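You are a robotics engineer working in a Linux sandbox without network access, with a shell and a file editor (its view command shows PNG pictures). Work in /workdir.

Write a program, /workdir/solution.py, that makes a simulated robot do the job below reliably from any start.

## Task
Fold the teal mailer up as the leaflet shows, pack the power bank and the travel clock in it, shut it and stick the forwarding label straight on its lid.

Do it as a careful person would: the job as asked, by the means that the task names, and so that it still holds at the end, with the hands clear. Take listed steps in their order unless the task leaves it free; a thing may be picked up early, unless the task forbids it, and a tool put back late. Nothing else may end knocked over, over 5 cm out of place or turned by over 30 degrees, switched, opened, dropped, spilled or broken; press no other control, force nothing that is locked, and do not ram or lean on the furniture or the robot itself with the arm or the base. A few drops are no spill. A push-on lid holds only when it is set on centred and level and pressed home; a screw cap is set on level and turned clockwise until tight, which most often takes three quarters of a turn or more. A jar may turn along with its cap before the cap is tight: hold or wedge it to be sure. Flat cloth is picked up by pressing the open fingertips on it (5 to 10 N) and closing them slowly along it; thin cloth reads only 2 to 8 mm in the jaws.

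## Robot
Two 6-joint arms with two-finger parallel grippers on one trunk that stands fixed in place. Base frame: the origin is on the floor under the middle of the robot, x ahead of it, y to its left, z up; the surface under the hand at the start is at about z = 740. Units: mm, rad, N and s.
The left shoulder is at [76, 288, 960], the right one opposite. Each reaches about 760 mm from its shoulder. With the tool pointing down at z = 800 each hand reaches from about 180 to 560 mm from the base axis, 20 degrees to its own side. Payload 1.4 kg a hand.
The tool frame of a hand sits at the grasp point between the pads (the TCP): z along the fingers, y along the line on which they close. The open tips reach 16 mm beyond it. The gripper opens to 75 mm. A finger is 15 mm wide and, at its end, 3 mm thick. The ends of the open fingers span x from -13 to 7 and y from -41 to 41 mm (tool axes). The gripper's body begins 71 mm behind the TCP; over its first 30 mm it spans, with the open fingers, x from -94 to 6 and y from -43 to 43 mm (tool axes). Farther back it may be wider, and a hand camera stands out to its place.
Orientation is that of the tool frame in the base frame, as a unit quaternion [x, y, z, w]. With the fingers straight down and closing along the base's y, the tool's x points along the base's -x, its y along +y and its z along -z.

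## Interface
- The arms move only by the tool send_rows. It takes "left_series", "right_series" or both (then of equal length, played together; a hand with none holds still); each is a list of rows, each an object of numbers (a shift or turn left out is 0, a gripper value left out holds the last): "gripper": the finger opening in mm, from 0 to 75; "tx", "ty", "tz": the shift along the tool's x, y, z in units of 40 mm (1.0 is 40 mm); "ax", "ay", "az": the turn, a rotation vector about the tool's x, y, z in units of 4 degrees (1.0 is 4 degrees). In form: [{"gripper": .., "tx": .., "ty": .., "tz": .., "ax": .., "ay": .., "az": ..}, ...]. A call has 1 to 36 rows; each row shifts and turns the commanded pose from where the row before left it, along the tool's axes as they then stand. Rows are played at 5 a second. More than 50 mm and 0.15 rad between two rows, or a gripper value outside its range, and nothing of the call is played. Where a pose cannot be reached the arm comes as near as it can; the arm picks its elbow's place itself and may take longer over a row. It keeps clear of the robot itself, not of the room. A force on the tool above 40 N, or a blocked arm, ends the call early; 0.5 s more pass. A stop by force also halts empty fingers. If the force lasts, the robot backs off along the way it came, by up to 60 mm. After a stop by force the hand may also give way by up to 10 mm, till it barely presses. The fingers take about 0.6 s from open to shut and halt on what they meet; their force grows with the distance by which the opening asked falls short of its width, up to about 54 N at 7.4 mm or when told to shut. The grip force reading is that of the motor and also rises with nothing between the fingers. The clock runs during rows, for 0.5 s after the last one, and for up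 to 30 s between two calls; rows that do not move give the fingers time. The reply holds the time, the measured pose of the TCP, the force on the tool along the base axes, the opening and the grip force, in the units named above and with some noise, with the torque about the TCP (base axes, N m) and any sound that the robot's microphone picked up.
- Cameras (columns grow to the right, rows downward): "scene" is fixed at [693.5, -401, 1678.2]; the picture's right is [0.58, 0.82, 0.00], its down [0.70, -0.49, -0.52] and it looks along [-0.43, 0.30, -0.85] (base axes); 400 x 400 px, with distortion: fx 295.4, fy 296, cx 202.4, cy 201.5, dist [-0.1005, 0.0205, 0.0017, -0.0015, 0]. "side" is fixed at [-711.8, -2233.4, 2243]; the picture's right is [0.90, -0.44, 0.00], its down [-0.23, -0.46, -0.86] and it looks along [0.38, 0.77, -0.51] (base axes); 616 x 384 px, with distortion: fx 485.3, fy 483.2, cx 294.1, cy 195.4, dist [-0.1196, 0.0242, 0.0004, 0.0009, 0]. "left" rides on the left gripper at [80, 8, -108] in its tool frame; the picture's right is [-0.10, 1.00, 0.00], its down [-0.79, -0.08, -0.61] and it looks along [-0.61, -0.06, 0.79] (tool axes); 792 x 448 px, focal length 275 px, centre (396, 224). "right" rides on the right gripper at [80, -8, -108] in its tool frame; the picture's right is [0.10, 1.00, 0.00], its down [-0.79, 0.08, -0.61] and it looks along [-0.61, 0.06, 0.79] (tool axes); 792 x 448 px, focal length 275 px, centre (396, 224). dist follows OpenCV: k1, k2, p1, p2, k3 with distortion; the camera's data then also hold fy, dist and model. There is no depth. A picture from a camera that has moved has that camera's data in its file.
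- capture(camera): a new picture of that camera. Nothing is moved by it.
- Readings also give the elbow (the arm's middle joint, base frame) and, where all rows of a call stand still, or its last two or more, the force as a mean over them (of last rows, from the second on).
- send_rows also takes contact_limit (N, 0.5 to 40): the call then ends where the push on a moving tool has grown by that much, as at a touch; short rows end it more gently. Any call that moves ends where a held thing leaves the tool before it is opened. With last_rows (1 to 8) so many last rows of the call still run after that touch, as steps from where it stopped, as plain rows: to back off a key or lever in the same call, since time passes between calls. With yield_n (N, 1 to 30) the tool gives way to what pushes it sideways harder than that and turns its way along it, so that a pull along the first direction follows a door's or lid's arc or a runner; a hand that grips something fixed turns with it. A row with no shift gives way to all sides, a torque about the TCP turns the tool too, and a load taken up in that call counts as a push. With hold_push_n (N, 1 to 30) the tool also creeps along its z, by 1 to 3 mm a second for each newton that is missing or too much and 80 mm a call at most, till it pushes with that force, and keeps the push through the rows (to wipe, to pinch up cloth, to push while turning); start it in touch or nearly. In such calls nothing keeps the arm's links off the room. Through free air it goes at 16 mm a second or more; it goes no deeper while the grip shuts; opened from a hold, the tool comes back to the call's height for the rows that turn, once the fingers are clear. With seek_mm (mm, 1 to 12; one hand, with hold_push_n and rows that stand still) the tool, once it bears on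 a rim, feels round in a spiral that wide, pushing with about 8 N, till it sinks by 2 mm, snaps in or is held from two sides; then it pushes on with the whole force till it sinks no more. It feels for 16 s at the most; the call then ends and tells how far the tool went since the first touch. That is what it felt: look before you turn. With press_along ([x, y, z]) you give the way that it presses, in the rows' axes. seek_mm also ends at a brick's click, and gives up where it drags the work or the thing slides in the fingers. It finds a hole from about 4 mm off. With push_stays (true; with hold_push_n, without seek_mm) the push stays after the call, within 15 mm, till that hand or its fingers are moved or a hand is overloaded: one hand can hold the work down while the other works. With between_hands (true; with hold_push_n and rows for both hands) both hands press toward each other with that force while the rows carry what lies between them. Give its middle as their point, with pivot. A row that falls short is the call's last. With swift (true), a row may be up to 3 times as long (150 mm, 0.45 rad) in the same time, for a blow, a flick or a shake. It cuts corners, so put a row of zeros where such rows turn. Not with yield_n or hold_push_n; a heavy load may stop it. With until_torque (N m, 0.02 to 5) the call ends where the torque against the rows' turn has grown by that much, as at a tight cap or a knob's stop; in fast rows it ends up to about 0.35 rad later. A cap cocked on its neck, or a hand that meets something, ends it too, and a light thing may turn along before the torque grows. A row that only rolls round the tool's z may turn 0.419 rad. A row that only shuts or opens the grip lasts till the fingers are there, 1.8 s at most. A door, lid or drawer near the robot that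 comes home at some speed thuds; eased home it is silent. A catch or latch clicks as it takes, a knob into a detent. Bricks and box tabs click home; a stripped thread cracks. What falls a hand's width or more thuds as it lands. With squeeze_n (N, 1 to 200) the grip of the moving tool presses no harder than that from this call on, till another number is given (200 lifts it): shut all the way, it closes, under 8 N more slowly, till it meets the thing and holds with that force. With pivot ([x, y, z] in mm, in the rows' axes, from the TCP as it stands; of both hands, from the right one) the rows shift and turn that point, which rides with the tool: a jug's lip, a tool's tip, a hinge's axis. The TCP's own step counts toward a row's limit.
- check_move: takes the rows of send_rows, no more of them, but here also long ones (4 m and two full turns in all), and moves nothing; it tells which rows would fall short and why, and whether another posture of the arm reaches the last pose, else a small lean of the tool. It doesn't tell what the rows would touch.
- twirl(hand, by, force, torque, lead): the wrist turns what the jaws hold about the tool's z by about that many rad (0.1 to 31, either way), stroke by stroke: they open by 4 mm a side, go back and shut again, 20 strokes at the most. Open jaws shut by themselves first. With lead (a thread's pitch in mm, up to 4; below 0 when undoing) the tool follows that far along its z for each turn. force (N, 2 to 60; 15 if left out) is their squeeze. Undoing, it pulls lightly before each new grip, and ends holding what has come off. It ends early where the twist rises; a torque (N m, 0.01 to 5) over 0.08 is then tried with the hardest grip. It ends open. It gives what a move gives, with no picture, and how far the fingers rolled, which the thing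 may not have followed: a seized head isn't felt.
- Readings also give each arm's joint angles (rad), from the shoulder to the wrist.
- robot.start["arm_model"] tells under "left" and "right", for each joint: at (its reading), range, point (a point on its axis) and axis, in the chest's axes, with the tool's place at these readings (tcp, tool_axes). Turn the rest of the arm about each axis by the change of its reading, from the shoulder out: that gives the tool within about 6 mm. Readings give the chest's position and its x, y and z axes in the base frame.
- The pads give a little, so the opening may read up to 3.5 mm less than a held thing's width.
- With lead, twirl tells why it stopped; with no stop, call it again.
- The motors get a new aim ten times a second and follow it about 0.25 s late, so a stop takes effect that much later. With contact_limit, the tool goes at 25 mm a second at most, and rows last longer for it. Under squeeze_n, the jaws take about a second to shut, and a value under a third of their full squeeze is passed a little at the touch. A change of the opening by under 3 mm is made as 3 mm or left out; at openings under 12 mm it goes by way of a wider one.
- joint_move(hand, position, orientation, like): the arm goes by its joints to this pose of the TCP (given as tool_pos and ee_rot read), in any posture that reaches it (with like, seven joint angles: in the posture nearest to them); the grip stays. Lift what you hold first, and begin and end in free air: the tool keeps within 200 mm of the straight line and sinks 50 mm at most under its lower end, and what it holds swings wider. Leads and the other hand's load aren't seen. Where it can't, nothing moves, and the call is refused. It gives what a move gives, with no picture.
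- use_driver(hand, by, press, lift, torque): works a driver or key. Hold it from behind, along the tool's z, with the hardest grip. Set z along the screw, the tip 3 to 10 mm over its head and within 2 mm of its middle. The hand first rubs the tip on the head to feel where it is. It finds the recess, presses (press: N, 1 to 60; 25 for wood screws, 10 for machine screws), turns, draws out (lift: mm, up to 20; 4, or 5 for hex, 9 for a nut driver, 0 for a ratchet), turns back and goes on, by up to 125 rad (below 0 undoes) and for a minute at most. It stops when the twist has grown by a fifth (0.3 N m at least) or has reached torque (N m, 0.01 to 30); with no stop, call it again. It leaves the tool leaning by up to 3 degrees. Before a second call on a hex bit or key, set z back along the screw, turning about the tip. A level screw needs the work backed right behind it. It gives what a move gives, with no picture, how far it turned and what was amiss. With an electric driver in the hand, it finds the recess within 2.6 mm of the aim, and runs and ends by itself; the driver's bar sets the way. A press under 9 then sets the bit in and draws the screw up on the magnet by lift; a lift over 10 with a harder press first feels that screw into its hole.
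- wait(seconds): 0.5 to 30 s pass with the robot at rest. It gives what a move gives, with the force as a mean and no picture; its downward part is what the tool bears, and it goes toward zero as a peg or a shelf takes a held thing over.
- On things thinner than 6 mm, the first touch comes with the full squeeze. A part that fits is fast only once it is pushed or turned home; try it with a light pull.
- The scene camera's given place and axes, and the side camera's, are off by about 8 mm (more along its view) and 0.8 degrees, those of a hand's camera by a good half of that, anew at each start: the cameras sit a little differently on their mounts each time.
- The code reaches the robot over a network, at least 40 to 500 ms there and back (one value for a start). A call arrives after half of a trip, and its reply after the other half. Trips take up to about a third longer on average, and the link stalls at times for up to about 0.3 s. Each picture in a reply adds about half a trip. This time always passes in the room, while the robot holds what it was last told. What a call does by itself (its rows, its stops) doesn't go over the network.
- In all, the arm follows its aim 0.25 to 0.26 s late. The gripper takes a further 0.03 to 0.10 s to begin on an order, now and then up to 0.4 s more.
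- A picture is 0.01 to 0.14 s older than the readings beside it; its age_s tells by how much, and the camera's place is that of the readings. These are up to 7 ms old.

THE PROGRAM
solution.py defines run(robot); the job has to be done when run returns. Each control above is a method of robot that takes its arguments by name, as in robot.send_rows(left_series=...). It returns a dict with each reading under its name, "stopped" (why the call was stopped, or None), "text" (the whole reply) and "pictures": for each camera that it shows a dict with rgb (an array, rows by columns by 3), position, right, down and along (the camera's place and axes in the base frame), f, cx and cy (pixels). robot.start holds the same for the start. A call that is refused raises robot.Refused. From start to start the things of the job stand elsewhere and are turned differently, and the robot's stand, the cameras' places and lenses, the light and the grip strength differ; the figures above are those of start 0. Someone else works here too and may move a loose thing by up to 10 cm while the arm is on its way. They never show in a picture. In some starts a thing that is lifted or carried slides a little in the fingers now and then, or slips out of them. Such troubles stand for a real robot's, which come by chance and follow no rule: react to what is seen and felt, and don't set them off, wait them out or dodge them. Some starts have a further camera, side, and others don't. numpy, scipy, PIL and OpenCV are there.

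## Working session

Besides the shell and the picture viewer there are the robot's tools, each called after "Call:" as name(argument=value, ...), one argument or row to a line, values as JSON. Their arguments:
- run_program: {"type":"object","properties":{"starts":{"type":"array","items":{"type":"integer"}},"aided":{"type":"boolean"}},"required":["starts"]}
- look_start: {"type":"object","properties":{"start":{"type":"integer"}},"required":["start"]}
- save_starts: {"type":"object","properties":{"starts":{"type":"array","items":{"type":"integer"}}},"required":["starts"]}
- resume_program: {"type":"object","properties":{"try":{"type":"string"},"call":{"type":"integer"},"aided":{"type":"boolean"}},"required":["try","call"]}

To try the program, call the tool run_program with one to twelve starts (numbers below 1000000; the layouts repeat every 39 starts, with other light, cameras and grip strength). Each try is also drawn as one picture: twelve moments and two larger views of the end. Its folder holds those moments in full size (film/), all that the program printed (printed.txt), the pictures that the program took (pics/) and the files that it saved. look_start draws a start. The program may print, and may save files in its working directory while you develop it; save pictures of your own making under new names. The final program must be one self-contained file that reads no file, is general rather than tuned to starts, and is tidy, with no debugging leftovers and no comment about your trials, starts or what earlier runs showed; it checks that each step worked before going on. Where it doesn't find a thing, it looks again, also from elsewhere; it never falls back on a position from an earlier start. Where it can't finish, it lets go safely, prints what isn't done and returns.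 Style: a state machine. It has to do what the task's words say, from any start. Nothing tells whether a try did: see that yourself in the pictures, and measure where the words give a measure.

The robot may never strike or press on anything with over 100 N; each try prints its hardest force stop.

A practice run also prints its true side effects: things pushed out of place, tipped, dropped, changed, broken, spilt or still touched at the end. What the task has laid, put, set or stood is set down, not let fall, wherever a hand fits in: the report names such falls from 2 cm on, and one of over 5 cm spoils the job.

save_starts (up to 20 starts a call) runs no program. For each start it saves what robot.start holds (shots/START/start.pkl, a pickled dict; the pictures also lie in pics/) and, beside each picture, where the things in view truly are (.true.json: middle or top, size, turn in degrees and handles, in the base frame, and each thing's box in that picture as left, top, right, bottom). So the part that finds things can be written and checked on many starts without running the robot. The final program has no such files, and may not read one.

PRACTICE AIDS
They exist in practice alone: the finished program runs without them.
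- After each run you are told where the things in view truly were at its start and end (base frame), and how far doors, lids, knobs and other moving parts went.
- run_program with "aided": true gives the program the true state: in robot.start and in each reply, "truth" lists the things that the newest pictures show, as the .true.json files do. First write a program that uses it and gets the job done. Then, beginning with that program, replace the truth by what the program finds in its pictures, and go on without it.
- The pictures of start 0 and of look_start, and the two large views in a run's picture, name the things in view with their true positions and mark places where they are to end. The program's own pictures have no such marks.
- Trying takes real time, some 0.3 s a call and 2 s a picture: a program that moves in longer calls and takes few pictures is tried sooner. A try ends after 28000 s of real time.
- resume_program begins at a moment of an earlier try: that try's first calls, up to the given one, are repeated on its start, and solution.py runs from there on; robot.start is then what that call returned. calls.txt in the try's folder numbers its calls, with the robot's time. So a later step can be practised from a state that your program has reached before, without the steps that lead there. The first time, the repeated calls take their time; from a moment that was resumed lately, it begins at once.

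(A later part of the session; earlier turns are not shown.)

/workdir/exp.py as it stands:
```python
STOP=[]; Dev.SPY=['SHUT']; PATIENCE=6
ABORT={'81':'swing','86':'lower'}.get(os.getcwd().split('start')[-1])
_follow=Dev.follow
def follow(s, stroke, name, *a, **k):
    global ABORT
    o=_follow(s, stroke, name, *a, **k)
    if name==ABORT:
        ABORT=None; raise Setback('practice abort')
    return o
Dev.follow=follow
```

```bash
cd /workdir; cp -r src src_before127; printf "STOP=[]; Dev.SPY=['SHUT']; PATIENCE=6\n" > exp.py; cat src/plan.py
```

```text
# ---------------------------------------------------------------- choosing strokes, places and routes

class Leg:
    """Part of a stroke: tool poses in the box frame, with the opening, push and mailer's shape at each.

    The mailer may be raised off the table for it, and the hand may be alone, the other having let go.
    """

    def __init__(self, poses, opening, shape, point=TIP_END, touches=(), press=0.0, way=-UP):
        self.poses, self.point = poses, np.reshape(point, (-1, 3))[0]
        count = poses.shape[:-2]
        self.openings, self.shape = np.broadcast_to(opening, count), shape
        self.touches = np.isin(BLANK.names, touches)
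        self.forces = np.broadcast_to(press, count)[..., None] * way
        self.raised, self.alone = 0.0, False


class Family:
    """A kind of stroke: a function that gives its cost and named legs, and the values to try for its arguments."""

    def __init__(self, build, **values):
        self.build, self.names = build, list(values)
        self.rows = np.array(list(itertools.product(*values.values())), float)

    def outline(self, shape):
        """The cost of each member, and the first and last poses of its legs."""
        cost, legs = self.build(shape, **{name: self.rows[:, [i]] for i, name in enumerate(self.names)})
        poses = [np.broadcast_to(leg.poses[..., [0, -1], :, :], (len(self.rows), 2, 4, 4)) for leg in legs.values()]
        return np.broadcast_to(cost, (len(self.rows), 1))[:, 0], np.concatenate(poses, 1)


class Stroke:
    """One member of a family, for one hand."""

    def __init__(self, family, row, hand, shape):
        self.family, self.row, self.hand = family, row, hand
        self.values = dict(zip(family.names, family.rows[row, :, None]))
        self.margin, self.balls = 0.0, None
        self.reshape(shape)

    def reshape(self, shape):
        cost, self.legs = self.family.build(shape, **self.values)
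        self.cost = float(np.sum(cost))

    def shift(self, motion):
        for leg in self.legs.values():
            leg.poses = motion @ leg.poses

    def kept(self, *names):
        """Some of its values, for a stroke that goes on with the same grip."""
        return {name: self.values[name] for name in names}

    @property
    def key(self):
        return self.family, self.row, self.hand

    def same(self, other):
        return other is not None and self.key == other.key

    @property
    def shapes(self):
        return np.concatenate([np.broadcast_to(leg.shape, (len(leg.poses), BLANK.count)) for leg in self.legs.values()])

    @property
    def shared(self):
        """The poses at which the other hand is still there."""
        return np.concatenate([[not leg.alone] * len(leg.poses) for leg in self.legs.values()])

    def gap_to(self, balls):
        return min(map(np.min, map(Bulk.between, balls, self.balls[:, self.shared])))

    @property
    def score(self):
        return worth_of(self.margin) - self.cost


def worth_of(margin):
    """What some room is worth: nothing more once it is ample, and a tight fit is a last resort."""
    return np.minimum(margin, Planner.AMPLE) + 3 * np.minimum(margin, 0)


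def rim_at(places, shapes):
    """Points along the mailer's edges in all of some shapes, for each of some places."""
    rim = apply(BLANK.frames(shapes)[..., BLANK.owner[::4], :, :], BLANK.edge[::4]).reshape(-1, 3)
    boxes = box_at(places)
    return rim @ np.swapaxes(boxes[..., :3, :3], -1, -2) + boxes[..., None, :3, 3]


def thread(ends, nodes, gaps, length, berth):
    """Corners of the shortest way between two ends, by way of some nodes, that keeps a berth where the ends allow."""
    end_gaps = gaps(ends)

    def clear(points):
        allowed = np.min([gap + 0.2 * length(points, end) for gap, end in zip(end_gaps, ends)], 0)
        return gaps(points) > np.minimum(berth, allowed) - 3
    if clear(np.linspace(*ends, int(length(*ends) / 14) + 3)).all():
        return ends
    nodes = np.r_[ends, nodes[clear(nodes)]]
    costs, checked = length(nodes[:, None], nodes) + 40, set()
    for _ in range(400):
        before = csgraph.dijkstra(csr_matrix(costs), indices=1, return_predecessors=True)[1]
        if before[0] < 0:
            break
        way = [0]
        while way[-1] != 1:
            way.append(before[way[-1]])
        for a, b in zip(way, way[1:]):
            if (a, b) not in checked and not clear(np.linspace(nodes[a], nodes[b], int(costs[a, b] / 14))).all():
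                costs[a, b] = costs[b, a] = 0
                break
            checked.add((a, b))
        else:
            return nodes[way]
    return None


class Planner:
    """Knows what is in the way, and finds strokes, places and routes that keep clear of it."""
    AMPLE, SNUG, TIGHT, BERTH, APART = 14.0, 1.0, -3.0, 28.0, 14.0
    SHIFTS = np.array(list(itertools.product(range(-90, 61, 30), range(-175, 141, 35), range(-36, 37, 12))), float)
    ANYWHERE = np.array(list(itertools.product(range(300, 476, 25), range(-210, 211, 35), range(-170, -9, 10))), float)

    def __init__(self, arms, belief):
        self.arms, self.belief = arms, belief
        self.blocks, self.ignored, self.ground, self.failures = {}, set(), None, Counter()
        self.random, self.outposts = np.random.default_rng(0), {}

    @contextmanager
    def ignoring(self, names):
        before, self.ignored = self.ignored, self.ignored | set(names)
        try:
            yield
        finally:
            self.ignored = before

    def thing_gaps(self, points):
        gaps = self.ground.gaps(points) if self.ground else np.full(points.shape[:-1], np.inf)
        return np.min([gaps] + [block.gaps(points) for name, block in self.blocks.items() if name not in self.ignored], 0)

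    def table_room(self, points):
        """How far points on the table are from the mailer, other things and the open edges."""
        card = BLANK.gaps(self.belief.box() @ BLANK.frames(self.belief.shape), points).min(0)
        return np.min([self.thing_gaps(points), self.ground.support(points), card], 0)

    def free_gaps(self, balls, panels):
        """The least gap from an arm's balls to the table, the mailer and other things."""
        gaps = np.min([balls[..., 2] - TABLE_Z, BLANK.gaps(panels, balls).min(-2), self.thing_gaps(balls)], 0)
        return (gaps - Bulk.RADII).min(-1)

    def work_gaps(self, balls, card=np.inf):
        """Like free gaps, ball by ball, for a hand at work: the fingers' places are known best and need least room."""
        near = np.minimum(card, self.thing_gaps(balls) - Bulk.RADII)
        return np.minimum((near + 2) * Bulk.CARE, balls[..., 2] - TABLE_Z - Bulk.RADII + Bulk.AT_WORK)

    @staticmethod
    def body_gap(commanded):
        """The room left before the robot would refuse a command as too near its own stand."""
        return (STAND.gaps(commanded) - Bulk.RADII)[..., :Bulk.LOWER].min(-1) - 20

    def clearance(self, places, shapes):
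        """The room that the mailer has at each of some places, in any of some shapes."""
        points = rim_at(places, shapes)
        gaps = np.minimum(self.thing_gaps(points), np.maximum(points[..., 0] - 110, 0) + STAND.gaps(points) / 4)
        return np.minimum(gaps.min(-1), self.ground.support(places) - 45)

    def rate(self, stroke, box):
        """The least room that a stroke has, to things (mm) or to the joints' limits (degrees)."""
        arm, margins, swept = self.arms[stroke.hand], [], []
        for leg in stroke.legs.values():
            base, forces = frame(None, leg.raised * UP) @ box, rotate(box[:3, :3], leg.forces)
            q, spare = arm.model.solve(base @ leg.poses, exact=False)
            urged = q + arm.model.strain(q, forces, leg.point)
            balls, commanded = (Bulk.centres(links, leg.openings) for links in (arm.model.links(q), arm.chain.forward(urged)))
            card = BLANK.gaps(base @ BLANK.frames(leg.shape), balls) - Bulk.RADII
            card[:, leg.touches, :Bulk.FINGERS] = np.inf
            margins += [spare.min(), arm.model.spare(urged).min() + 4, self.work_gaps(balls, card.min(1)).min(),
                        self.body_gap(commanded).min(), 50 - np.degrees(np.abs(np.diff(q, axis=0)).max(initial=0)),
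                        self.ground.support(balls[forces[:, 2] < -6, :Bulk.FINGERS:Bulk.FINGERS // 2]).min(initial=99)]
            swept.append([balls, commanded])
        stroke.margin, stroke.balls = min(margins), np.concatenate(swept, 1)
        stroke.cost += 3 * self.failures[stroke.key]
        return stroke

    def strokes(self, families, box, shape, hands=HANDS, count=1, limit=80):
        """The best strokes of some families, the best first."""
        promising = []
        for family in families:
            cost, poses = family.outline(shape)
            for hand in hands:
                spare = self.arms[hand].model.solve(box @ poses, exact=False)[1].min(1)
                bound = np.minimum(spare, self.AMPLE) - cost
                promising += [(bound[row], family, row, hand) for row in np.flatnonzero(spare > 0)]
        promising.sort(key=lambda entry: -entry[0])
        found = []
        for bound, family, row, hand in promising[:limit]:
            if len(found) >= count and found[count - 1].score >= bound:
                break
            stroke = self.rate(Stroke(family, row, hand, shape), box)
            if stroke.margin > self.TIGHT:
                found = sorted(found + [stroke], key=lambda s: -s.score)
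        return found[:count]

    def best(self, families, hand, planned=None):
        """The best stroke for a hand, where the mailer and the other hand are now."""
        box, shape = self.belief.box(), self.belief.shape
        found = self.strokes(families, box, shape, [hand], count=24, limit=150)
        if planned:
            found.append(self.rate(Stroke(*planned.key, shape), box))
        for stroke in found:
            stroke.margin = min(stroke.margin, stroke.gap_to(self.arms[OTHER[hand]].balls) - self.APART / 2)
        return max((stroke for stroke in found if stroke.margin > self.TIGHT), key=lambda stroke: stroke.score, default=None)

    def pair(self, works, holds, box, shape, hand, kept=None):
        """The best stroke for a hand, with a hold for the other if any are named. Gives score, margin, stroke and hold."""
        best = -np.inf, 0, None, None
        workers = self.strokes(works, box, shape, [hand], count=6 if holds else 1)
        if not workers or not holds:
            return (workers[0].score, workers[0].margin, workers[0], None) if workers else best
        panels = box @ BLANK.frames(workers[0].shapes[workers[0].shared])
        for hold in self.strokes(holds, box, shape, [OTHER[hand]], count=30):
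            pressed = hold.balls[:, -1]
            card = (BLANK.gaps(panels, pressed[0]) - Bulk.RADII + 2) * Bulk.CARE
            card[:, hold.legs['press'].touches, :Bulk.FINGERS] = np.inf
            for work in workers:
                margin = min(work.margin, hold.margin, card.min())
                cost = work.cost + hold.cost - 3 * hold.same(kept)
                if worth_of(margin) - cost > best[0]:
                    margin = min(margin, work.gap_to(pressed) - self.APART)
                    if margin > self.TIGHT and worth_of(margin) - cost > best[0]:
                        best = worth_of(margin) - cost, margin, work, hold
        return best

    def station(self, fold, kept=None, loss=None):
        """A place for the mailer with a stroke and a hold for a fold: near its stations, or else anywhere.

        The loss tells how much worse than need be a place is for the work that follows.
        """
        found = self.near(fold, fold.stations, kept, loss, 12)
        margin = found[1].margin if found else self.TIGHT - 1
        if margin < self.SNUG:
            if fold not in self.outposts:
                self.outposts[fold] = self.scout(fold, margin + 2, 5)
            found = self.near(fold, self.outposts[fold], kept, loss, 5) or found
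        if not found:
            self.outposts.pop(fold)
            raise NoRoom('there is no place with room for the next fold')
        return found

    def near(self, fold, stations, kept, loss, berth):
        """The best place at or near some stations that keeps a berth, with its stroke and hold."""
        here, shape, options = self.belief.place, self.belief.shape, []
        for hand, *nominal in stations:
            elsewhere = self.SHIFTS[~self.belief.lies_at(nominal + self.SHIFTS)]
            shifts = np.r_[[[*(here[:2] - nominal[:2]), wrap(here[2] - nominal[2])]], elsewhere]
            costs = np.linalg.norm(shifts / (30, 40, 10), axis=1) + (abs(shifts[0, 2]) / 60 + 1.5) * (np.arange(len(shifts)) > 0)
            roomy = self.clearance(nominal + shifts, shape) > berth
            options += [(cost, hand, place) for cost, place in zip(costs[roomy], (nominal + shifts)[roomy]) if cost < 8]
        best, tried = (-np.inf, 0, None), 0
        for cost, hand, place in sorted(options, key=lambda option: option[0])[:150]:
            score, margin, work, hold = self.pair(fold.works, fold.holds, box_at(place), shape, hand, kept)
            if work:
                work.margin, lost = margin, loss(place) if loss else 0
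                if score - lost - cost > best[0] and self.clearance(place, work.shapes) > berth - 4:
                    best = score - lost - cost, min(margin, self.AMPLE - lost), (place, work, hold)
            tried += best[1] > 0
            if best[1] >= fold.ample - 0.15 * tried and tried > 0:
                break
        return best[2]

    def scout(self, fold, least, berth):
        """Search the whole table for a station with more than some room for a fold. Gives a list of one or none."""
        here, shape, found = self.belief.place, self.belief.shape, []
        outlines = np.concatenate([family.outline(shape)[1] for family in fold.works])
        places = np.concatenate([some[self.clearance(some, shape) > berth] for some in np.array_split(self.ANYWHERE, 20)])
        ways = np.linalg.norm(np.c_[places[:, :2] - here[:2], 3.5 * wrap(places[:, 2] - here[2])], axis=1)
        for (way, place), hand in itertools.product(zip(np.sort(ways), places[np.argsort(ways)]), fold.hands):
            if self.arms[hand].model.solve(box_at(place) @ outlines, exact=False)[1].min(1).max() > max(least, 2):
                _, margin, work, _ = self.pair(fold.works, fold.holds, box_at(place), shape, hand)
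                if work and margin > least and self.clearance(place, work.shapes) > berth - 4:
                    found.append((min(margin, fold.ample) - way / 200, (hand, *place)))
                    if margin >= fold.ample:
                        break
        return [max(found)[1]] if found else []

    def passage(self, goal):
        """Places by way of which the mailer can slide to a goal."""
        start, shape = self.belief.place, self.belief.shape
        short = wrap(goal[2] - start[2])
        long = short - 360 * np.sign(short)

        def length(a, b):
            return np.linalg.norm((a - b) * (1, 1, 3.5), axis=-1)
        for berth, twist in ((15, short), (7, short), (15, long), (0, short), (0, long)):
            ends = np.array([start, (*goal[:2], start[2] + twist)])
            nodes = self.random.uniform((260 + 4 * berth, -170, ends[:, 2].min() - 10), (490, 170, ends[:, 2].max() + 10), (250, 3))
            corners = thread(ends, nodes, lambda places: self.clearance(places, shape), length, berth)
            if corners is not None:
                return np.concatenate([np.linspace(a, b, int(length(a, b) / 20) + 2)[1:] for a, b in zip(corners, corners[1:])])
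        raise Setback('the mailer has no free way')

    def reach(self, hold, places):
        """Along how many of some places a hold can take the mailer, with what margin, and the arm's balls on the way."""
        model, leg = self.arms[hold.hand].model, hold.legs['press']
        q, spare = model.solve(box_at(places) @ leg.poses[-1], exact=False)
        balls = Bulk.centres(model.links(q), leg.openings[-1])
        margins = np.min([spare, self.work_gaps(balls).min(-1), self.body_gap(balls) + 2 * leg.forces[-1, 2]], 0)
        count = np.argmax(np.r_[margins < 2, True])
        return count, margins[:count].min(initial=min(hold.margin, self.AMPLE)), balls

    def handle(self, families, places, wanted):
        """The hold that takes the mailer farthest along some places, and how many of them; wanted ones come first."""
        best = -np.inf, None, 0
        for hold in self.strokes(families, self.belief.box(), self.belief.shape, count=60, limit=200):
            count, margin, _ = self.reach(hold, places)
            if count >= min(3, len(places)):
                score = 2 * count + 30 * (count == len(places)) + margin - hold.cost + 12 * sum(map(hold.same, wanted))
                best = max(best, (score, hold, count), key=lambda entry: entry[0])
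        if best[1] is None:
            raise Setback('no hand can shift the mailer')
        return best[1:]

    def draggers(self, families, places, most=95.0):
        """Two fingertip holds, well apart, that take the flat mailer farthest along some places, and how many of them."""
        box, options = self.belief.box(), {hand: [] for hand in HANDS}
        overshot = places + 0.3 * (places - self.belief.place)
        for family, hand in itertools.product(families, HANDS):
            for hold in self.strokes([family], box, self.belief.shape, [hand], count=4, limit=8):
                leg = hold.legs['press']
                track = apply(np.r_[[box], box_at(places)], apply(leg.poses[-1], leg.point))
                way = np.cumsum(np.linalg.norm(np.diff(track, axis=0), axis=1))
                count, margin, balls = self.reach(hold, overshot[(way < most) & (self.ground.support(track[1:]) > 15)])
                options[hand].append((count, margin - hold.cost, track[0], balls, hold))
        pairs = [(3 * min(a[0], b[0]) + min(a[1], b[1]) + 0.1 * min(np.linalg.norm(a[2] - b[2]), 260), a, b)
                 for a, b in itertools.product(*options.values()) if min(a[0], b[0]) and np.linalg.norm(a[2] - b[2]) > 170]
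        for _, a, b in sorted(pairs, key=lambda pair: -pair[0])[:150]:
            count = min(a[0], b[0])
            if a[4].gap_to(b[4].balls[:, -1]) > 30 and min(Bulk.between(a[3][i], b[3][i]).min() for i in (count // 2, count - 1)) > 30:
                return (a[4], b[4]), count
        raise Setback('the hands cannot drag the mailer')

    def route(self, hand, goal, opening, load=None):
        """Joint angles by way of which the hand gets to a frame, clear of everything; load is points of what it holds."""
        arm, others = self.arms[hand], self.arms[OTHER[hand]].balls
        panels = self.belief.box() @ BLANK.frames(self.belief.shape)

        def gaps(q):
            links = arm.model.links(q)
            balls, commanded = Bulk.centres(links, opening), Bulk.centres(arm.chain.forward(q), opening)
            arms = np.minimum(Bulk.between(balls, others[0]), Bulk.between(commanded, others[1])).min(-1)
            least = [self.free_gaps(balls, panels), arms, self.body_gap(commanded) + 14]
            if load is not None:
                points = apply(links[0][:, None], load)
                least += [BLANK.gaps(panels, points).min((1, 2)), self.thing_gaps(points).min(1), points[..., 2].min(1) - TABLE_Z]
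            return np.min(least, 0)

        def length(a, b):
            return np.linalg.norm((a - b) * (400, 400, 330, 230, 180, 110), axis=-1)
        ends = np.array([arm.q, arm.joint_path(goal)])
        backed = [frame(None, up * UP) @ T @ frame(None, -back * UP) for T in (arm.tool, goal)
                  for back, up in ((40, 0), (90, 0), (0, 40), (0, 90), (60, 60), (30, 150))]
        backed, spare = arm.model.solve(np.array(backed), exact=False)
        for spread in (1, 1.6):
            about = ends[0] + self.random.uniform(-0.2, 1.2, (90, 1)) * (ends[1] - ends[0])
            about += spread * self.random.normal((0, -0.25, 0, -0.1, 0, 0), (0.3, 0.3, 0.25, 0.4, 0.3, 0.4), (90, 6))
            nodes = np.r_[backed[spare > 0], np.clip(about, *(arm.chain.limits + (0.15, -0.15)).T)]
            corners = thread(ends, nodes, gaps, length, self.BERTH / spread)
            if corners is not None:
                return self.paced(corners, length)
        raise Setback(f'the {hand} hand has no free way')

    @staticmethod
    def paced(corners, length):
        """Rows along straight lines of joint angles, slow at the corners."""
        rows = []
        for a, b in zip(corners, corners[1:]):
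            t = np.linspace(0, 1, int(length(a, b) / 32) + 3)[1:, None]
            rows.append(a + (b - a) * (t - 0.7 * np.sin(2 * np.pi * t) / (2 * np.pi)))
        return np.concatenate(rows)

    def views(self, hand, target, steepness=(30, 85), distance=(160, 290), count=24):
        """Some tool frames from which a hand's camera has a target in its clear half, each with its planned shot."""
        arm, other, draw = self.arms[hand], self.arms[OTHER[hand]].balls[0], self.random.uniform
        ahead = rotate(rot_z(draw(0, 360, 700)) @ rot_y(draw(*steepness, 700)), X)
        axes = pointing(ahead, self.random.normal(size=(700, 3))) @ rot_x(draw(-24, -8, 700)) @ rot_y(draw(-25, 25, 700))
        tools = frame(axes, target - draw(*distance, (700, 1)) * ahead) @ inverse(arm.model.mount)
        q, spare = arm.model.solve(tools, exact=False)
        tools, q = tools[spare > 8][:5 * count], q[spare > 8][:5 * count]
        balls = Bulk.centres(arm.model.links(q), WIDE)
        gaps = [self.free_gaps(balls, self.belief.box() @ BLANK.frames(self.belief.shape)),
                Bulk.between(balls, other).min(-1) - 15, self.body_gap(balls)]
        return [(tools[i], Shot(arm, q[i], [balls[i], other])) for i in np.flatnonzero(np.min(gaps, 0) > 25)[:count]]
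```

```bash
cd /workdir; cat src/job.py
```

```text
# ---------------------------------------------------------------- the job

class State(enum.Enum):
    SURVEY = 'finding the things'
    RAISE_EAR = 'raising a front ear'
    RAISE_FRONT = 'raising the front wall'
    FOLD_FRONT = 'folding the front wall'
    FOLD_BACK = 'folding the back wall'
    FOLD_EARS = 'folding the ears'
    ROLL_SIDES = 'rolling in the sides'
    PACK = 'packing the power bank and the travel clock'
    BEND_TUCK = 'folding the tuck flap'
    CURL_WINGS = 'folding the wings'
    SHUT = 'shutting the lid'
    PEEL_LABEL = 'peeling off the label'
    LAY_LABEL = 'laying the label on the lid'
    PRESS_LABEL = 'pressing the label down'
    FINISH = 'checking the parcel'
    RECOVER = 'letting go and looking again'
    GIVE_UP = 'giving up'
    DONE = 'done'


class Job(Bench):
    """The state machine. Each state checks its own goal: it moves on if that is met, else works and comes up again."""
    MOST_VISITS = 14

    def __init__(self, robot):
        super().__init__(robot)
        self.troubles = Setback, robot.Refused
        self.state = self.pending = State.SURVEY
        self.visits, self.tries, self.staged = Counter(), Counter(), None
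        self.items = [Thing('power bank', (46, 88, 17), 'white', 8), Thing('travel clock', (54, 72, 18), 'red', 7)]
        self.label = Thing('forwarding label', (*2 * LABEL, 0), 'white', 0)
        self.rolled, self.parked, self.packed, self.former = set(), set(), {}, {}

    def run(self):
        while self.state is not State.DONE:
            self.state = self.step(self.state)

    def step(self, state):
        self.visits[state] += 1
        if state not in (State.RECOVER, State.GIVE_UP):
            self.pending = state
        if self.visits[state] > self.MOST_VISITS * (1 + (state is State.RECOVER)):
            return State.GIVE_UP
        try:
            return getattr(self, state.name.lower())()
        except self.troubles as trouble:
            print(f'While {state.value}: {trouble}.')
            return State.DONE if state is State.GIVE_UP else State.RECOVER

    def measure(self, name, bar):
        """The angle of a crease, known well enough to tell on which side of a bar it lies."""
        if not self.inspect(name, np.clip(abs(self.belief.angle(name) - bar) / 2.5, 3.5, 6)):
            self.belief.expect(name, self.former.pop(name, self.belief.angle(name)), 25)
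            if not self.inspect(name, 5):
                raise Setback(f'cannot make out how the {name} stands')
        return self.belief.angle(name)

    def short(self, name, least):
        """Whether a crease needs more work; each finished try lowers the bar a little."""
        least -= 3 * self.tries[name]
        return self.measure(name, least) < least

    def expect(self, **angles):
        """A stroke is about to bring creases to some angles, or may fail to."""
        for name, angle in angles.items():
            self.former[name] = self.belief.angle(name)
            self.belief.expect(name, angle, max(12, abs(angle - self.former[name]) / 4))

    def site(self, fold, loss=None):
        """A place with room for a fold, a stroke and a hold for it; items that are in the way are set aside."""
        loose = [item for item in self.unpacked if item.name not in self.parked]
        with self.planner.ignoring(item.name for item in loose):
            place, work, hold = self.planner.station(fold, self.hold, loss)
            swept = [rim_at(place, work.shapes)]
            if loose and not self.belief.lies_at(place):
                swept.append(rim_at(self.planner.passage(place), self.belief.shape))
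        for item in loose:
            gaps = [item.block.gaps(points).min() for points in swept]
            gaps += [(item.block.gaps(stroke.balls[0]) - Bulk.RADII).min() for stroke in (work, hold) if stroke]
            if min(gaps) < 18:
                self.pick(item, ANY_GRIP)
                self.set_aside()
        return place, work, hold

    def stage(self, fold, loss=None):
        """Bring the mailer to where a fold has room and hold it there. Gives the stroke for it, another if it comes up again."""
        if fold is self.staged and self.latest:
            self.planner.failures[self.latest.key] += 1
        self.staged, self.latest = fold, None
        place, work, hold = self.site(fold, loss)
        for _ in range(12):
            if self.belief.lies_at(place):
                break
            if self.belief.angle('front') > 70:
                self.carry(place, TRAY_CLAMP if len(self.rolled) == 2 else FRONT_CLAMP, hold)
            else:
                self.drag(place)
                place, work, hold = self.site(fold)
        else:
            raise Setback('the mailer will not go to its place')
        if hold:
            self.take(hold)
            self.bear()
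        else:
            self.release()
            self.stand_back([OTHER[work.hand]])
        return self.choose(fold.works, work.hand, work)

    # ---- finding things

    @property
    def unpacked(self):
        return [item for item in self.items if item.name not in self.packed]

    def survey(self):
        shots = self.overview()
        self.belief.put((400, 25, -90), 150, 100)
        if not (self.locate(shots[2], 150, range(0, 360, 30)) and self.locate(shots[3], 50, [0])):
            raise Setback('the mailer was not found')
        for shot in shots[:2] + shots[4:]:
            self.learn([shot], reaches=(24, 16, 10, 6))
        self.chart(shots)
        for hand in HANDS:
            self.stand_back([OTHER[hand]])
            weights, closer = np.zeros(Belief.SIZE), []
            weights[Belief.ARM[hand]] = 1 / ArmModel.SPREAD
            for _ in range(5):
                target = apply(self.belief.box(), self.planner.random.uniform((-90, -70, 0), (90, 90, 0)))
                outlooks = self.outlooks([hand], target, lambda shot: self.belief.gain(shot, weights), distance=(150, 230), count=12)
                closer.append(self.view(outlooks))
                self.notice(closer[-1], 0.3, 0.1)
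            self.belief.see_fingertips(closer + [shot for shot in shots if shot.hand == hand])
        self.chart(shots)
        for thing in self.items + [self.label]:
            if thing.pose is None:
                self.seek(thing)
                self.chart(shots)
        return State.RAISE_EAR

    def chart(self, shots):
        """Note where the things are, and where the table is bare."""
        for shot in shots:
            self.belief.aim(shot, self.belief.mean)
        for thing in self.items + [self.label]:
            self.spot(thing, shots)
        self.planner.ground = Ground(shots, self.belief.box() @ BLANK.frames(self.belief.shape), self.planner.blocks.values())

    def spot(self, thing, shots):
        """Look in some pictures for an item on the table, or for the label on its feeder, with its x axis pointing off it."""
        grounds = [(FEEDER_TOP, 'dark')] if thing is self.label else [(TABLE_Z, 'table')]
        matches = [(*match, shot) for shot in shots for ground in grounds for match in thing.find(shot, *ground)]
        if not matches:
            return False
        _, pose, shot = min(matches, key=lambda match: match[0])
        if thing is self.label:
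            sides = np.array([[(way * x, y, 0) for x in (50, 70, 90) for y in (-30, 0, 30)] for way in BOTH])
            dark = Colours(sample(shot.image, shot.pixels(apply(pose, sides)))).dark.mean(1)
            thing.pose = pose @ frame(rot_z(180 * dark.argmin()))
            self.planner.blocks['feeder'] = Block(thing.pose @ frame(None, (-49, 0, -38)), (60, 60, 38))
        else:
            thing.put(pose)
            self.planner.blocks[thing.name] = thing.block
        return True

    def seek(self, thing):
        """Look for a thing where it was last seen, then all over the table."""
        last = (430, 350 if thing is self.label else -300, TABLE_Z) if thing.pose is None else thing.pose[:3, 3]
        places = sorted(itertools.product((320, 560), range(-440, 441, 220), [TABLE_Z]), key=lambda place: np.linalg.norm(np.subtract(place, last)))
        for target in np.array([last] + places):
            hand = max(self.free_hands, key=lambda hand: SIDE[hand] * target[1])
            self.stand_back([OTHER[hand]])
            if self.spot(thing, [self.gaze(hand, target)]):
                return
        raise Setback(f'the {thing.name} was not found')

    def review(self):
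        """Look over the table again."""
        shots = self.overview()
        close = shots[len(shots) // 3:]
        if self.belief.angle('lid') > 60:
            self.eye_lid(close)
        if not any([self.notice(shot) for shot in close]):
            raise Setback('the mailer does not look as it should')
        for item in self.unpacked:
            self.spot(item, shots)

    def eye_lid(self, shots):
        """Tell by its silhouette whether the lid is ajar, since the walls alone show the same edges as a shut lid."""
        def misfit(angles):
            return cover(shots, BLANK.changed(self.belief.shape, lid=angles[0], tuck=angles[1], **wings), [self.belief.place])[0]
        wings = dict(wingL=89, wingR=89)
        lid, tuck = min(zip(range(90, -11, -20), (89, 100, 75, 75, 70, 55)), key=misfit)
        self.belief.lock(tuck=tuck, **wings)
        if lid < 90:
            self.belief.expect('lid', lid, 8)
            self.belief.expect('tuck', tuck, 12)

    # ---- folding the tray

    def raise_ear(self):
        if not self.short(FIRST_EAR, 19):
            return State.RAISE_FRONT
        stroke = self.stage(RAISE_EAR)
        self.approach(stroke)
        self.expect(**{FIRST_EAR: 20})
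        self.leg(stroke, 'press', rest=2)
        self.leg(stroke, 'shut', rest=3, squeeze_n=13)
        self.leg(stroke, 'roll', angle=7, rest=2)
        self.leg(stroke, 'open', rest=1)
        self.leg(stroke, 'leave', squeeze_n=200)
        self.look(stroke.hand, 4, 1.5)
        return State.RAISE_EAR

    def bite(self, stroke, **angles):
        """Take a flap by its faces."""
        self.approach(stroke)
        self.expect(**angles)
        self.leg(stroke, 'in', step=6, rest=1)
        self.leg(stroke, 'shut', rest=3)
        self.shut_on(stroke.hand, 1, 5)

    def swing(self, stroke, iron, **angles):
        """Fold a bitten flap over, iron its crease for some seconds, and ease it back to where it will stay."""
        self.expect(**angles)
        self.leg(stroke, 'over', step=9, rest=1)
        if iron:
            self.press(stroke, 'iron', rest=1)
            self.rig.pause(iron)
        self.leg(stroke, 'back', step=8, rest=2)
        self.rig.grip(stroke.hand, 36)
        self.leg(stroke, 'leave')
        self.look(stroke.hand, 10, 3)

    def raise_front(self):
        if not self.short('front', 36):
            return State.FOLD_FRONT
        if self.short(FIRST_EAR, 17):
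            return State.RAISE_EAR
        stroke = self.stage(RAISE_FRONT)
        self.bite(stroke, **{FIRST_EAR: 25})
        self.release()
        self.stand_back([OTHER[stroke.hand]])
        self.swing(stroke, 0, front=45)
        return State.RAISE_FRONT

    def fold_front(self):
        if not self.short('front', 82) and self.tries['front']:
            return State.FOLD_BACK
        stroke = self.stage(FOLD_FRONT)
        self.bite(stroke)
        self.swing(stroke, 8, front=90, front_earL=-20, front_earR=-20)
        self.tries['front'] += 1
        return State.FOLD_FRONT

    def cramped(self, fold):
        """Whether a fold has little or no room anywhere."""
        try:
            return self.site(fold)[1].margin < Planner.SNUG
        except NoRoom:
            return True

    def fold_back(self):
        """Where the flat lid leaves no room to iron the crease, the wall is raised half way first."""
        if not self.short('back', 80) and self.tries['back']:
            return State.FOLD_EARS
        half = self.belief.angle('back') < 30 and self.cramped(FOLD_BACK) and not self.cramped(RAISE_BACK)
        stroke = self.stage(RAISE_BACK if half else FOLD_BACK)
        ear, other = ('back_ear' + end for end in 'RL'[::int(np.sign(stroke.values['along'][0]))])
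        if stroke.legs['in'].raised:
            self.steer(frame(None, 30 * UP))
            self.belief.lift(24, 4)
        self.bite(stroke, **{ear: 10})
        self.belief.lift(0, 0)
        stroke.reshape(BLANK.changed(self.belief.shape, back=stroke.shapes[0, BLANK.index['back']]))
        goals = {self.hold.hand: self.anchor, stroke.hand: self.belief.box() @ stroke.legs['shut'].poses}
        self.rig.play({hand: self.rig.along(hand, goal, step=8) for hand, goal in goals.items()}, rest=2)
        self.release()
        self.stand_back([OTHER[stroke.hand]])
        self.swing(stroke, 0 if half else 8, back=45 if half else 86, **{ear: 0, other: 0 if half else -14})
        self.tries['back'] += not half
        return State.FOLD_BACK

    def poke(self, fold, **angles):
        stroke = self.stage(fold)
        self.approach(stroke)
        self.expect(**angles)
        self.follow(stroke, 'over')
        self.leg(stroke, 'back', step=8)
        self.leg(stroke, 'leave')
        self.belief.loosen(0, 0, 4)
        self.look(stroke.hand)

    def lying(self, end):
        """Whether a side still lies on the table."""
        return sum(map(self.belief.angle, side_panels(end)[:3])) < LYING

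    def open_ear(self, ends):
        """An ear, at some ends, that would be in the way of its side."""
        return next((ear for ear in sorted(FOLD_EAR) if ear[-1] in ends and self.lying(ear[-1]) and self.short(ear, 80)), None)

    def fold_ears(self):
        ear = self.open_ear('LR')
        if ear is None:
            return State.ROLL_SIDES
        wing = {'wing' + ear[-1]: self.belief.angle('wing' + ear[-1])} if ear.startswith('back') else {}
        self.poke(FOLD_EAR[ear], **{ear: 88}, **wing)
        self.tries[ear] += 1
        return State.FOLD_EARS

    def roll_sides(self):
        end = next((end for end in 'LR' if end not in self.rolled), None)
        if end is None:
            return State.PACK
        if self.rig.clicks >= 2:
            self.belief.lock(front=89.5, back=89.5, **dict(zip(side_panels(end), (89.5, 82, 97.5, 89.5, 89.5))))
            self.rolled.add(end)
            self.rig.clicks = 0
            self.look(ROLL[end].stations[0][0], 6, 2)
        elif self.open_ear(end):
            return State.FOLD_EARS
        elif self.measure('wing' + end, 9) > 9:
            stroke = self.stage(FLATTEN[end])
            self.bite(stroke)
            self.swing(stroke, 0, **{'wing' + end: 0})
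        elif not self.rolled and self.short('back', 85):
            self.nudge(self.stage(NUDGE))
        else:
            self.roll(end, self.stage(ROLL[end]))
        return State.ROLL_SIDES

    def nudge(self, stroke):
        self.approach(stroke)
        self.expect(back=87)
        self.leg(stroke, 'push', step=8, rest=2)
        self.leg(stroke, 'leave', step=6)
< truncated lines 341-377 >
...5, rest=2)
            self.leg(stroke, 'ease', rest=1)
            if self.rig.clicks >= 2:
                break
        self.leg(stroke, 'loose', step=5, angle=4, rest=1, squeeze_n=200)
        self.leg(stroke, 'leave')
        if self.rig.clicks < 2:
            raise Setback('the tabs did not click home')

    # ---- packing

    def grasp(self, item, kinds):
        """The first of some kinds of grip for which there is room, and a stroke that takes an item with it."""
        take = thing_stroke(inverse(self.belief.box()) @ item.pose, item.half)
        with self.planner.ignoring([item.name]):
            for kind in kinds:
                stroke = self.planner.best([Family(take, **kind)], 'right')
                if stroke and (stroke.margin > 2 or kind is kinds[-1]):
                    return kind, stroke
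        raise Setback(f'the {item.name} is out of reach')

    def moved(self, item, stroke):
        """Look whether an item is still where a stroke has it; the stroke follows a small shift."""
        before, box, shot = item.pose, self.belief.box(), self.rig.shot(stroke.hand)
        if not (self.spot(item, [shot]) or item.stays(shot, 6)):
            self.seek(item)
            return True
        stroke.shift(inverse(box) @ item.pose @ inverse(before) @ box)
        return (np.array(apart(before, item.pose)) > (14, 10)).any()

    def pick(self, item, *kinds):
        """Take an item up from the table. Gives the kind of grip."""
        self.release()
        self.stand_back(['left'])
        for _ in range(5):
            kind, stroke = self.grasp(item, kinds)
            near = stroke.legs['near']
            self.travel('right', self.belief.box() @ near.poses[0], near.openings[0])
            if not self.moved(item, stroke):
                self.arrive(stroke, 'near', slice(1, None), tolerance=2)
                if not self.moved(item, stroke):
                    break
        else:
            raise Setback(f'the {item.name} does not stay put')
        self.leg(stroke, 'near', slice(1, None))
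        self.leg(stroke, 'in', step=6, rest=2)
        self.rig.grip('right', 0, rest=6, squeeze_n=25)
        self.loads['right'] = Load(item, stroke, item.points_in(self.arms['right'].tool))
        del self.planner.blocks[item.name]
        self.check_load()
        self.leg(stroke, 'near', slice(1, None), rest=1)
        self.check_load()
        return kind

    def check_load(self):
        item = self.loads['right'].thing
        if abs(self.arms['right'].width - 2 * item.half[0]) > 8:
            del self.loads['right']
            item.pose = frame(item.pose[:3, :3], (*self.arms['right'].tool[:2, 3], TABLE_Z))
            raise Setback(f'the {item.name} is not in the fingers')

    def set_down(self, stroke):
        self.check_load()
        self.leg(stroke, 'in', step=5, rest=2)
        self.rig.grip('right', stroke.legs['in'].openings[0], squeeze_n=200)
        del self.loads['right']
        self.leg(stroke, 'near', slice(None, None, -1), rest=1)

    def set_aside(self):
        """Put the item that is held on the table, well out of the mailer's way and where it can be taken up for packing."""
        item, grip, _ = self.loads['right']
        box, planner, options = self.belief.box(), self.planner, []
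        kinds = dict(skew=[0], **grip.kept('facing', 'lean', 'tilt', 'along')), dict(LEVEL_GRIP, lean=PACKING_LEANS[:1])
        room = np.minimum(planner.table_room(PARKING), 85)
        worth = 3 * room + np.minimum(np.linalg.norm(PARKING[:, :2] - FLAT_PLACE[:2], axis=1), 400)
        for rank, place in enumerate(PARKING[np.argsort(-worth)[:(room > 55).sum()]]):
            for pose in frame(rot_z(np.array([65, 90, 115, 245, 270, 295])), place):
                down, up = (planner.best([Family(thing_stroke(inverse(box) @ pose, item.half), **kind)], 'right') for kind in kinds)
                if down:
                    options.append((min(down.score, up.score if up else -50) - 0.3 * rank, down, pose))
            if rank > 5 and any(score > 0 for score, _, _ in options):
                break
        if not options:
            raise Setback(f'there is no room to set the {item.name} down')
        _, stroke, pose = max(options, key=lambda option: option[0])
        self.travel('right', box @ stroke.legs['near'].poses[1], 0)
        self.set_down(stroke)
        item.pose = pose
        planner.blocks[item.name] = item.block
        self.parked.add(item.name)

    def inside(self, item, shot):
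        """Whether a picture shows an item in the mailer; notes the floor that it covers."""
        cells = item.cells_inside(shot, self.belief.box(), self.belief.shape)
        if len(cells) > 25:
            self.packed[item.name] = cells
            self.planner.blocks.pop(item.name, None)
        return item.name in self.packed

    def slot_for(self, item):
        """Where in the mailer an item goes: beside the other if there is room, else on it."""
        filled = np.concatenate([np.zeros((0, 3)), *self.packed.values()])
        overlap, x = min(((np.abs(filled[:, 0] - x) < item.half[0] - 3).sum(), x) for x in (-SLOT, SLOT))
        pose = frame(None, (x, 4, CARD / 2 + (filled[:, 2].max() if overlap > 20 else 0)))
        return Family(thing_stroke(pose, item.half, 8), facing=BOTH, lean=PACKING_LEANS, tilt=[-10 * np.sign(x)], skew=[0], along=[0])

    def pack(self):
        if not self.unpacked:
            return State.BEND_TUCK
        item = self.unpacked[0]
        if item.name not in self.planner.blocks:
            shot = self.gaze('right', self.belief.box()[:3, 3])
            self.notice(shot)
            if not self.inside(item, shot):
                self.seek(item)
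            return State.PACK
        stroke = self.stage(Fold([self.slot_for(item)], [], PACKING_PLACE, hands=['right']))
        if self.pick(item, dict(LEVEL_GRIP, **stroke.kept('lean')), ANY_GRIP) is ANY_GRIP:
            self.set_aside()
            return State.PACK
        self.approach(stroke)
        self.set_down(stroke)
        self.inside(item, self.rig.shot('right'))
        return State.PACK

    # ---- shutting

    def bend_tuck(self):
        if not self.short('tuck', 50):
            return State.CURL_WINGS
        stroke = self.stage(BEND_TUCK)
        self.bite(stroke)
        self.swing(stroke, 0, tuck=58, lid=0)
        self.tries['tuck'] += 1
        return State.BEND_TUCK

    def curl_wings(self):
        for end in 'LR':
            wing = 'wing' + end
            if self.short(wing, 84):
                stroke = self.stage(CURL[end])
                self.approach(stroke)
                self.expect(**{wing: 88})
                self.follow(stroke, 'over', slice(1, None), tolerance=6, most=12)
                self.leg(stroke, 'shut', step=5, rest=3, squeeze_n=15)
                self.leg(stroke, 'back', step=6, squeeze_n=200)
                self.leg(stroke, 'leave')
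                self.belief.loosen(0, 0, 4)
                self.look(stroke.hand)
                self.tries[wing] += 1
                return State.CURL_WINGS
        return State.SHUT

    def shut(self):
        if not self.short('lid', 86):
            return State.FINISH if self.visits[State.PRESS_LABEL] else State.PEEL_LABEL
        if self.belief.angle('lid') > 64:
            self.take(self.stage(PRESS_LID))
            self.release()
            self.expect(lid=89)
            self.tries['lid'] += 1
        else:
            peels = self.peels()
            self.tuck_in(self.stage(SHUT, lambda place: self.peel_for(peels, place)[0] if peels else 0))
        self.stand_back()
        self.review()
        return State.SHUT

    def tuck_in(self, stroke):
        self.approach(stroke)
        self.expect(lid=90, tuck=90)
        offset = self.follow(stroke, 'over', slice(1, None), 3, rest=1)
        for name in ('shut', 'swing', 'lower', 'press'):
            offset = self.follow(stroke, name, tolerance=3, offset=offset, rest=1)
        self.leg(stroke, 'leave', step=6)
        self.notice(self.rig.shot(stroke.hand), 6, 2)

    # ---- the label

    def laying(self, grip):
        """The strokes that can lay the label after another has taken it."""
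        return [Family(lay_stroke, slope=(25, 30, 35), **grip.kept(*LABEL_HOLD))]

    def peels(self):
        """The best stroke that takes the label for each way of having it in the fingers, the best first."""
        edge = inverse(self.belief.box()) @ self.label.pose @ frame(None, (LABEL[0] - OVERHANG) * X)
        shape, best = BLANK.changed(self.belief.shape, lid=90), {}
        for stroke in self.planner.strokes([Family(peel_stroke(edge), **LABEL_GRIP)], self.belief.box(), shape, ['left'], count=40, limit=400):
            best.setdefault(np.r_[tuple(stroke.kept(*LABEL_HOLD).values())].tobytes(), stroke)
        return list(best.values())

    def peel_for(self, peels, place):
        """The peel that best suits the shut mailer at a place, and how much worse it and its laying are than need be."""
        shape, best = BLANK.changed(self.belief.shape, lid=90), (60.0, None)
        for peel in peels:
            loss = peels[0].score - peel.score
            if loss < best[0]:
                for lay in self.planner.strokes(self.laying(peel), box_at(place), shape, ['left']):
                    best = min(best, (loss + Planner.AMPLE - lay.score, peel), key=lambda option: option[0])
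        return best

    def peel_label(self):
        self.stand_back()
        self.seek(self.label)
        stroke = self.peel_for(self.peels(), self.belief.place)[1]
        if stroke is None:
            raise Setback('the left hand has no room to take the label and lay it')
        near = stroke.legs['near']
        self.travel('left', self.belief.box() @ near.poses[0], near.openings[0])
        self.arrive(stroke, 'near', slice(1, None))
        if self.visits[State.PEEL_LABEL] < 3 and not self.label.stays(self.rig.shot('left')):
            raise Setback('the label has moved')
        self.arrive(stroke, 'in', step=6)
        for i in range(4):
            self.leg(stroke, 'shut', slice(i, i + 1), step=3, rest=1)
        self.rig.grip('left', 0)
        self.loads['left'] = Load(self.label, stroke, self.label.points_in(self.belief.box() @ stroke.legs['in'].poses[0]))
        self.leg(stroke, 'peel', step=5, rest=4)
        self.leg(stroke, 'lift', step=5, rest=1)
        return State.LAY_LABEL

    def see_label(self, pose, hinge=None):
        """The pose of the label in a frame that it should have, over the lid, if it can be seen there."""
        for _ in range(3):
            shot = self.gaze('right', pose[:3, 3], 215)
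            self.notice(shot)
            for _, seen in self.label.find(shot.within(pose), 0, 'card', hinge):
                if np.linalg.norm(seen[:3, 3]) < 50:
                    return frame(rot_z(wrap(2 * heading(seen[:3, 0])) / 2), seen[:3, 3])
        return None

    def lay_label(self):
        if 'left' not in self.loads:
            return State.PEEL_LABEL
        stroke, arm = self.choose(self.laying(self.loads['left'].stroke), 'left'), self.arms['left']
        side, lean, along = (stroke.values[name][0] for name in LABEL_HOLD)
        tip = vectors(LABEL[0] - LABEL_BITE, along, 0)
        self.travel('left', self.belief.box() @ stroke.legs['near'].poses[0], 0)
        self.arrive(stroke, 'near', slice(1, None), step=6)
        seen = self.see_label(arm.tool @ inverse(label_grip(side, lean, 0, tip)), 0.75 * tip)
        if seen is None:
            if self.spot(self.label, [self.gaze('left', self.label.pose[:3, 3])]):
                del self.loads['left']
            raise Setback('the label is not to be seen in the fingers')
        stroke.shift(LABEL_PLACE @ inverse(seen) @ inverse(LABEL_PLACE))
        self.arrive(stroke, 'down', slice(0, 1), step=4)
        self.leg(stroke, 'down', slice(1, None), step=4, rest=1)
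        self.take(self.choose(PIN, 'right'))
        self.rig.grip('left', 10)
        del self.loads['left']
        self.leg(stroke, 'out', step=4, rest=1)
        return State.PRESS_LABEL

    def press_label(self):
        for dabs in DABS:
            self.release()
            self.stand_back(['left'])
            self.take(self.choose(dabs, 'right'))
        self.release()
        return State.FINISH

    # ---- ending

    def finish(self):
        seen = self.see_label(self.belief.box() @ LABEL_PLACE)
        if self.measure('lid', 76) < 76:
            return State.SHUT
        if seen is None or (np.array(apart(seen, np.eye(4))) > (15, 5)).any():
            print('Not done: the label is not seen to lie straight in its place.')
        self.stand_back()
        return State.DONE

    def back_off(self, hand):
        """Have a hand stop pushing and come up from the work, by the first way that is open to it; an empty one opens."""
        arm = self.arms[hand]
        self.rig.play({hand: (arm.commands(arm.q[None]), None)}, rest=1)
        ways = [lifted(arm.tool, 50), frame(None, (30, 0, 50)) @ arm.tool]
        if hand not in self.loads:
            self.rig.grip(hand, min(arm.width + 30, WIDE), squeeze_n=200)
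            ways.insert(0, backed(arm.tool, 60)[0])
        for goal in ways:
            q, spare = arm.model.solve(goal)
            if spare > 0 and self.planner.body_gap(Bulk.centres(arm.chain.forward(q), arm.width)) > 5:
                self.rig.move(hand, goal, step=8)
                break

    def let_go(self):
        """Bring both hands clear."""
        self.hold = None
        self.belief.lift(0, 0)
        for hand, arm in self.arms.items():
            if arm.tool[2, 3] < TABLE_Z + 200:
                self.back_off(hand)
        self.stand_back()
        if 'right' in self.loads:
            self.set_aside()
        for hand in HANDS:
            self.go_home(hand)

    def unload(self, hand):
        """Leave what a hand holds on bare table."""
        arm, places = self.arms[hand], PARKING * (1, -SIDE[hand], 1)
        tool = frame(DOWN, places[self.planner.table_room(places).argmax()])
        depth = max(-apply(frame(DOWN), self.loads[hand].points)[:, 2].min(), 18)
        self.travel(hand, lifted(tool, depth + 45), 0)
        self.rig.move(hand, lifted(tool, depth), step=5, rest=2)
        self.rig.grip(hand, WIDE, squeeze_n=200)
        del self.loads[hand]
        self.rig.move(hand, lifted(arm.tool, 70))

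    def recover(self):
        self.let_go()
        if self.pending is not State.SURVEY:
            self.belief.loosen(10, 4, 7)
            self.review()
        return self.pending

    def give_up(self):
        states = list(State)
        print('Not done:', ', '.join(state.value for state in states[states.index(self.pending):states.index(State.FINISH)]))
        with suppress(*self.troubles):
            self.let_go()
        for hand in list(self.loads):
            self.unload(hand)
        self.stand_back()
        return State.DONE


def run(robot):
    Job(robot).run()
```

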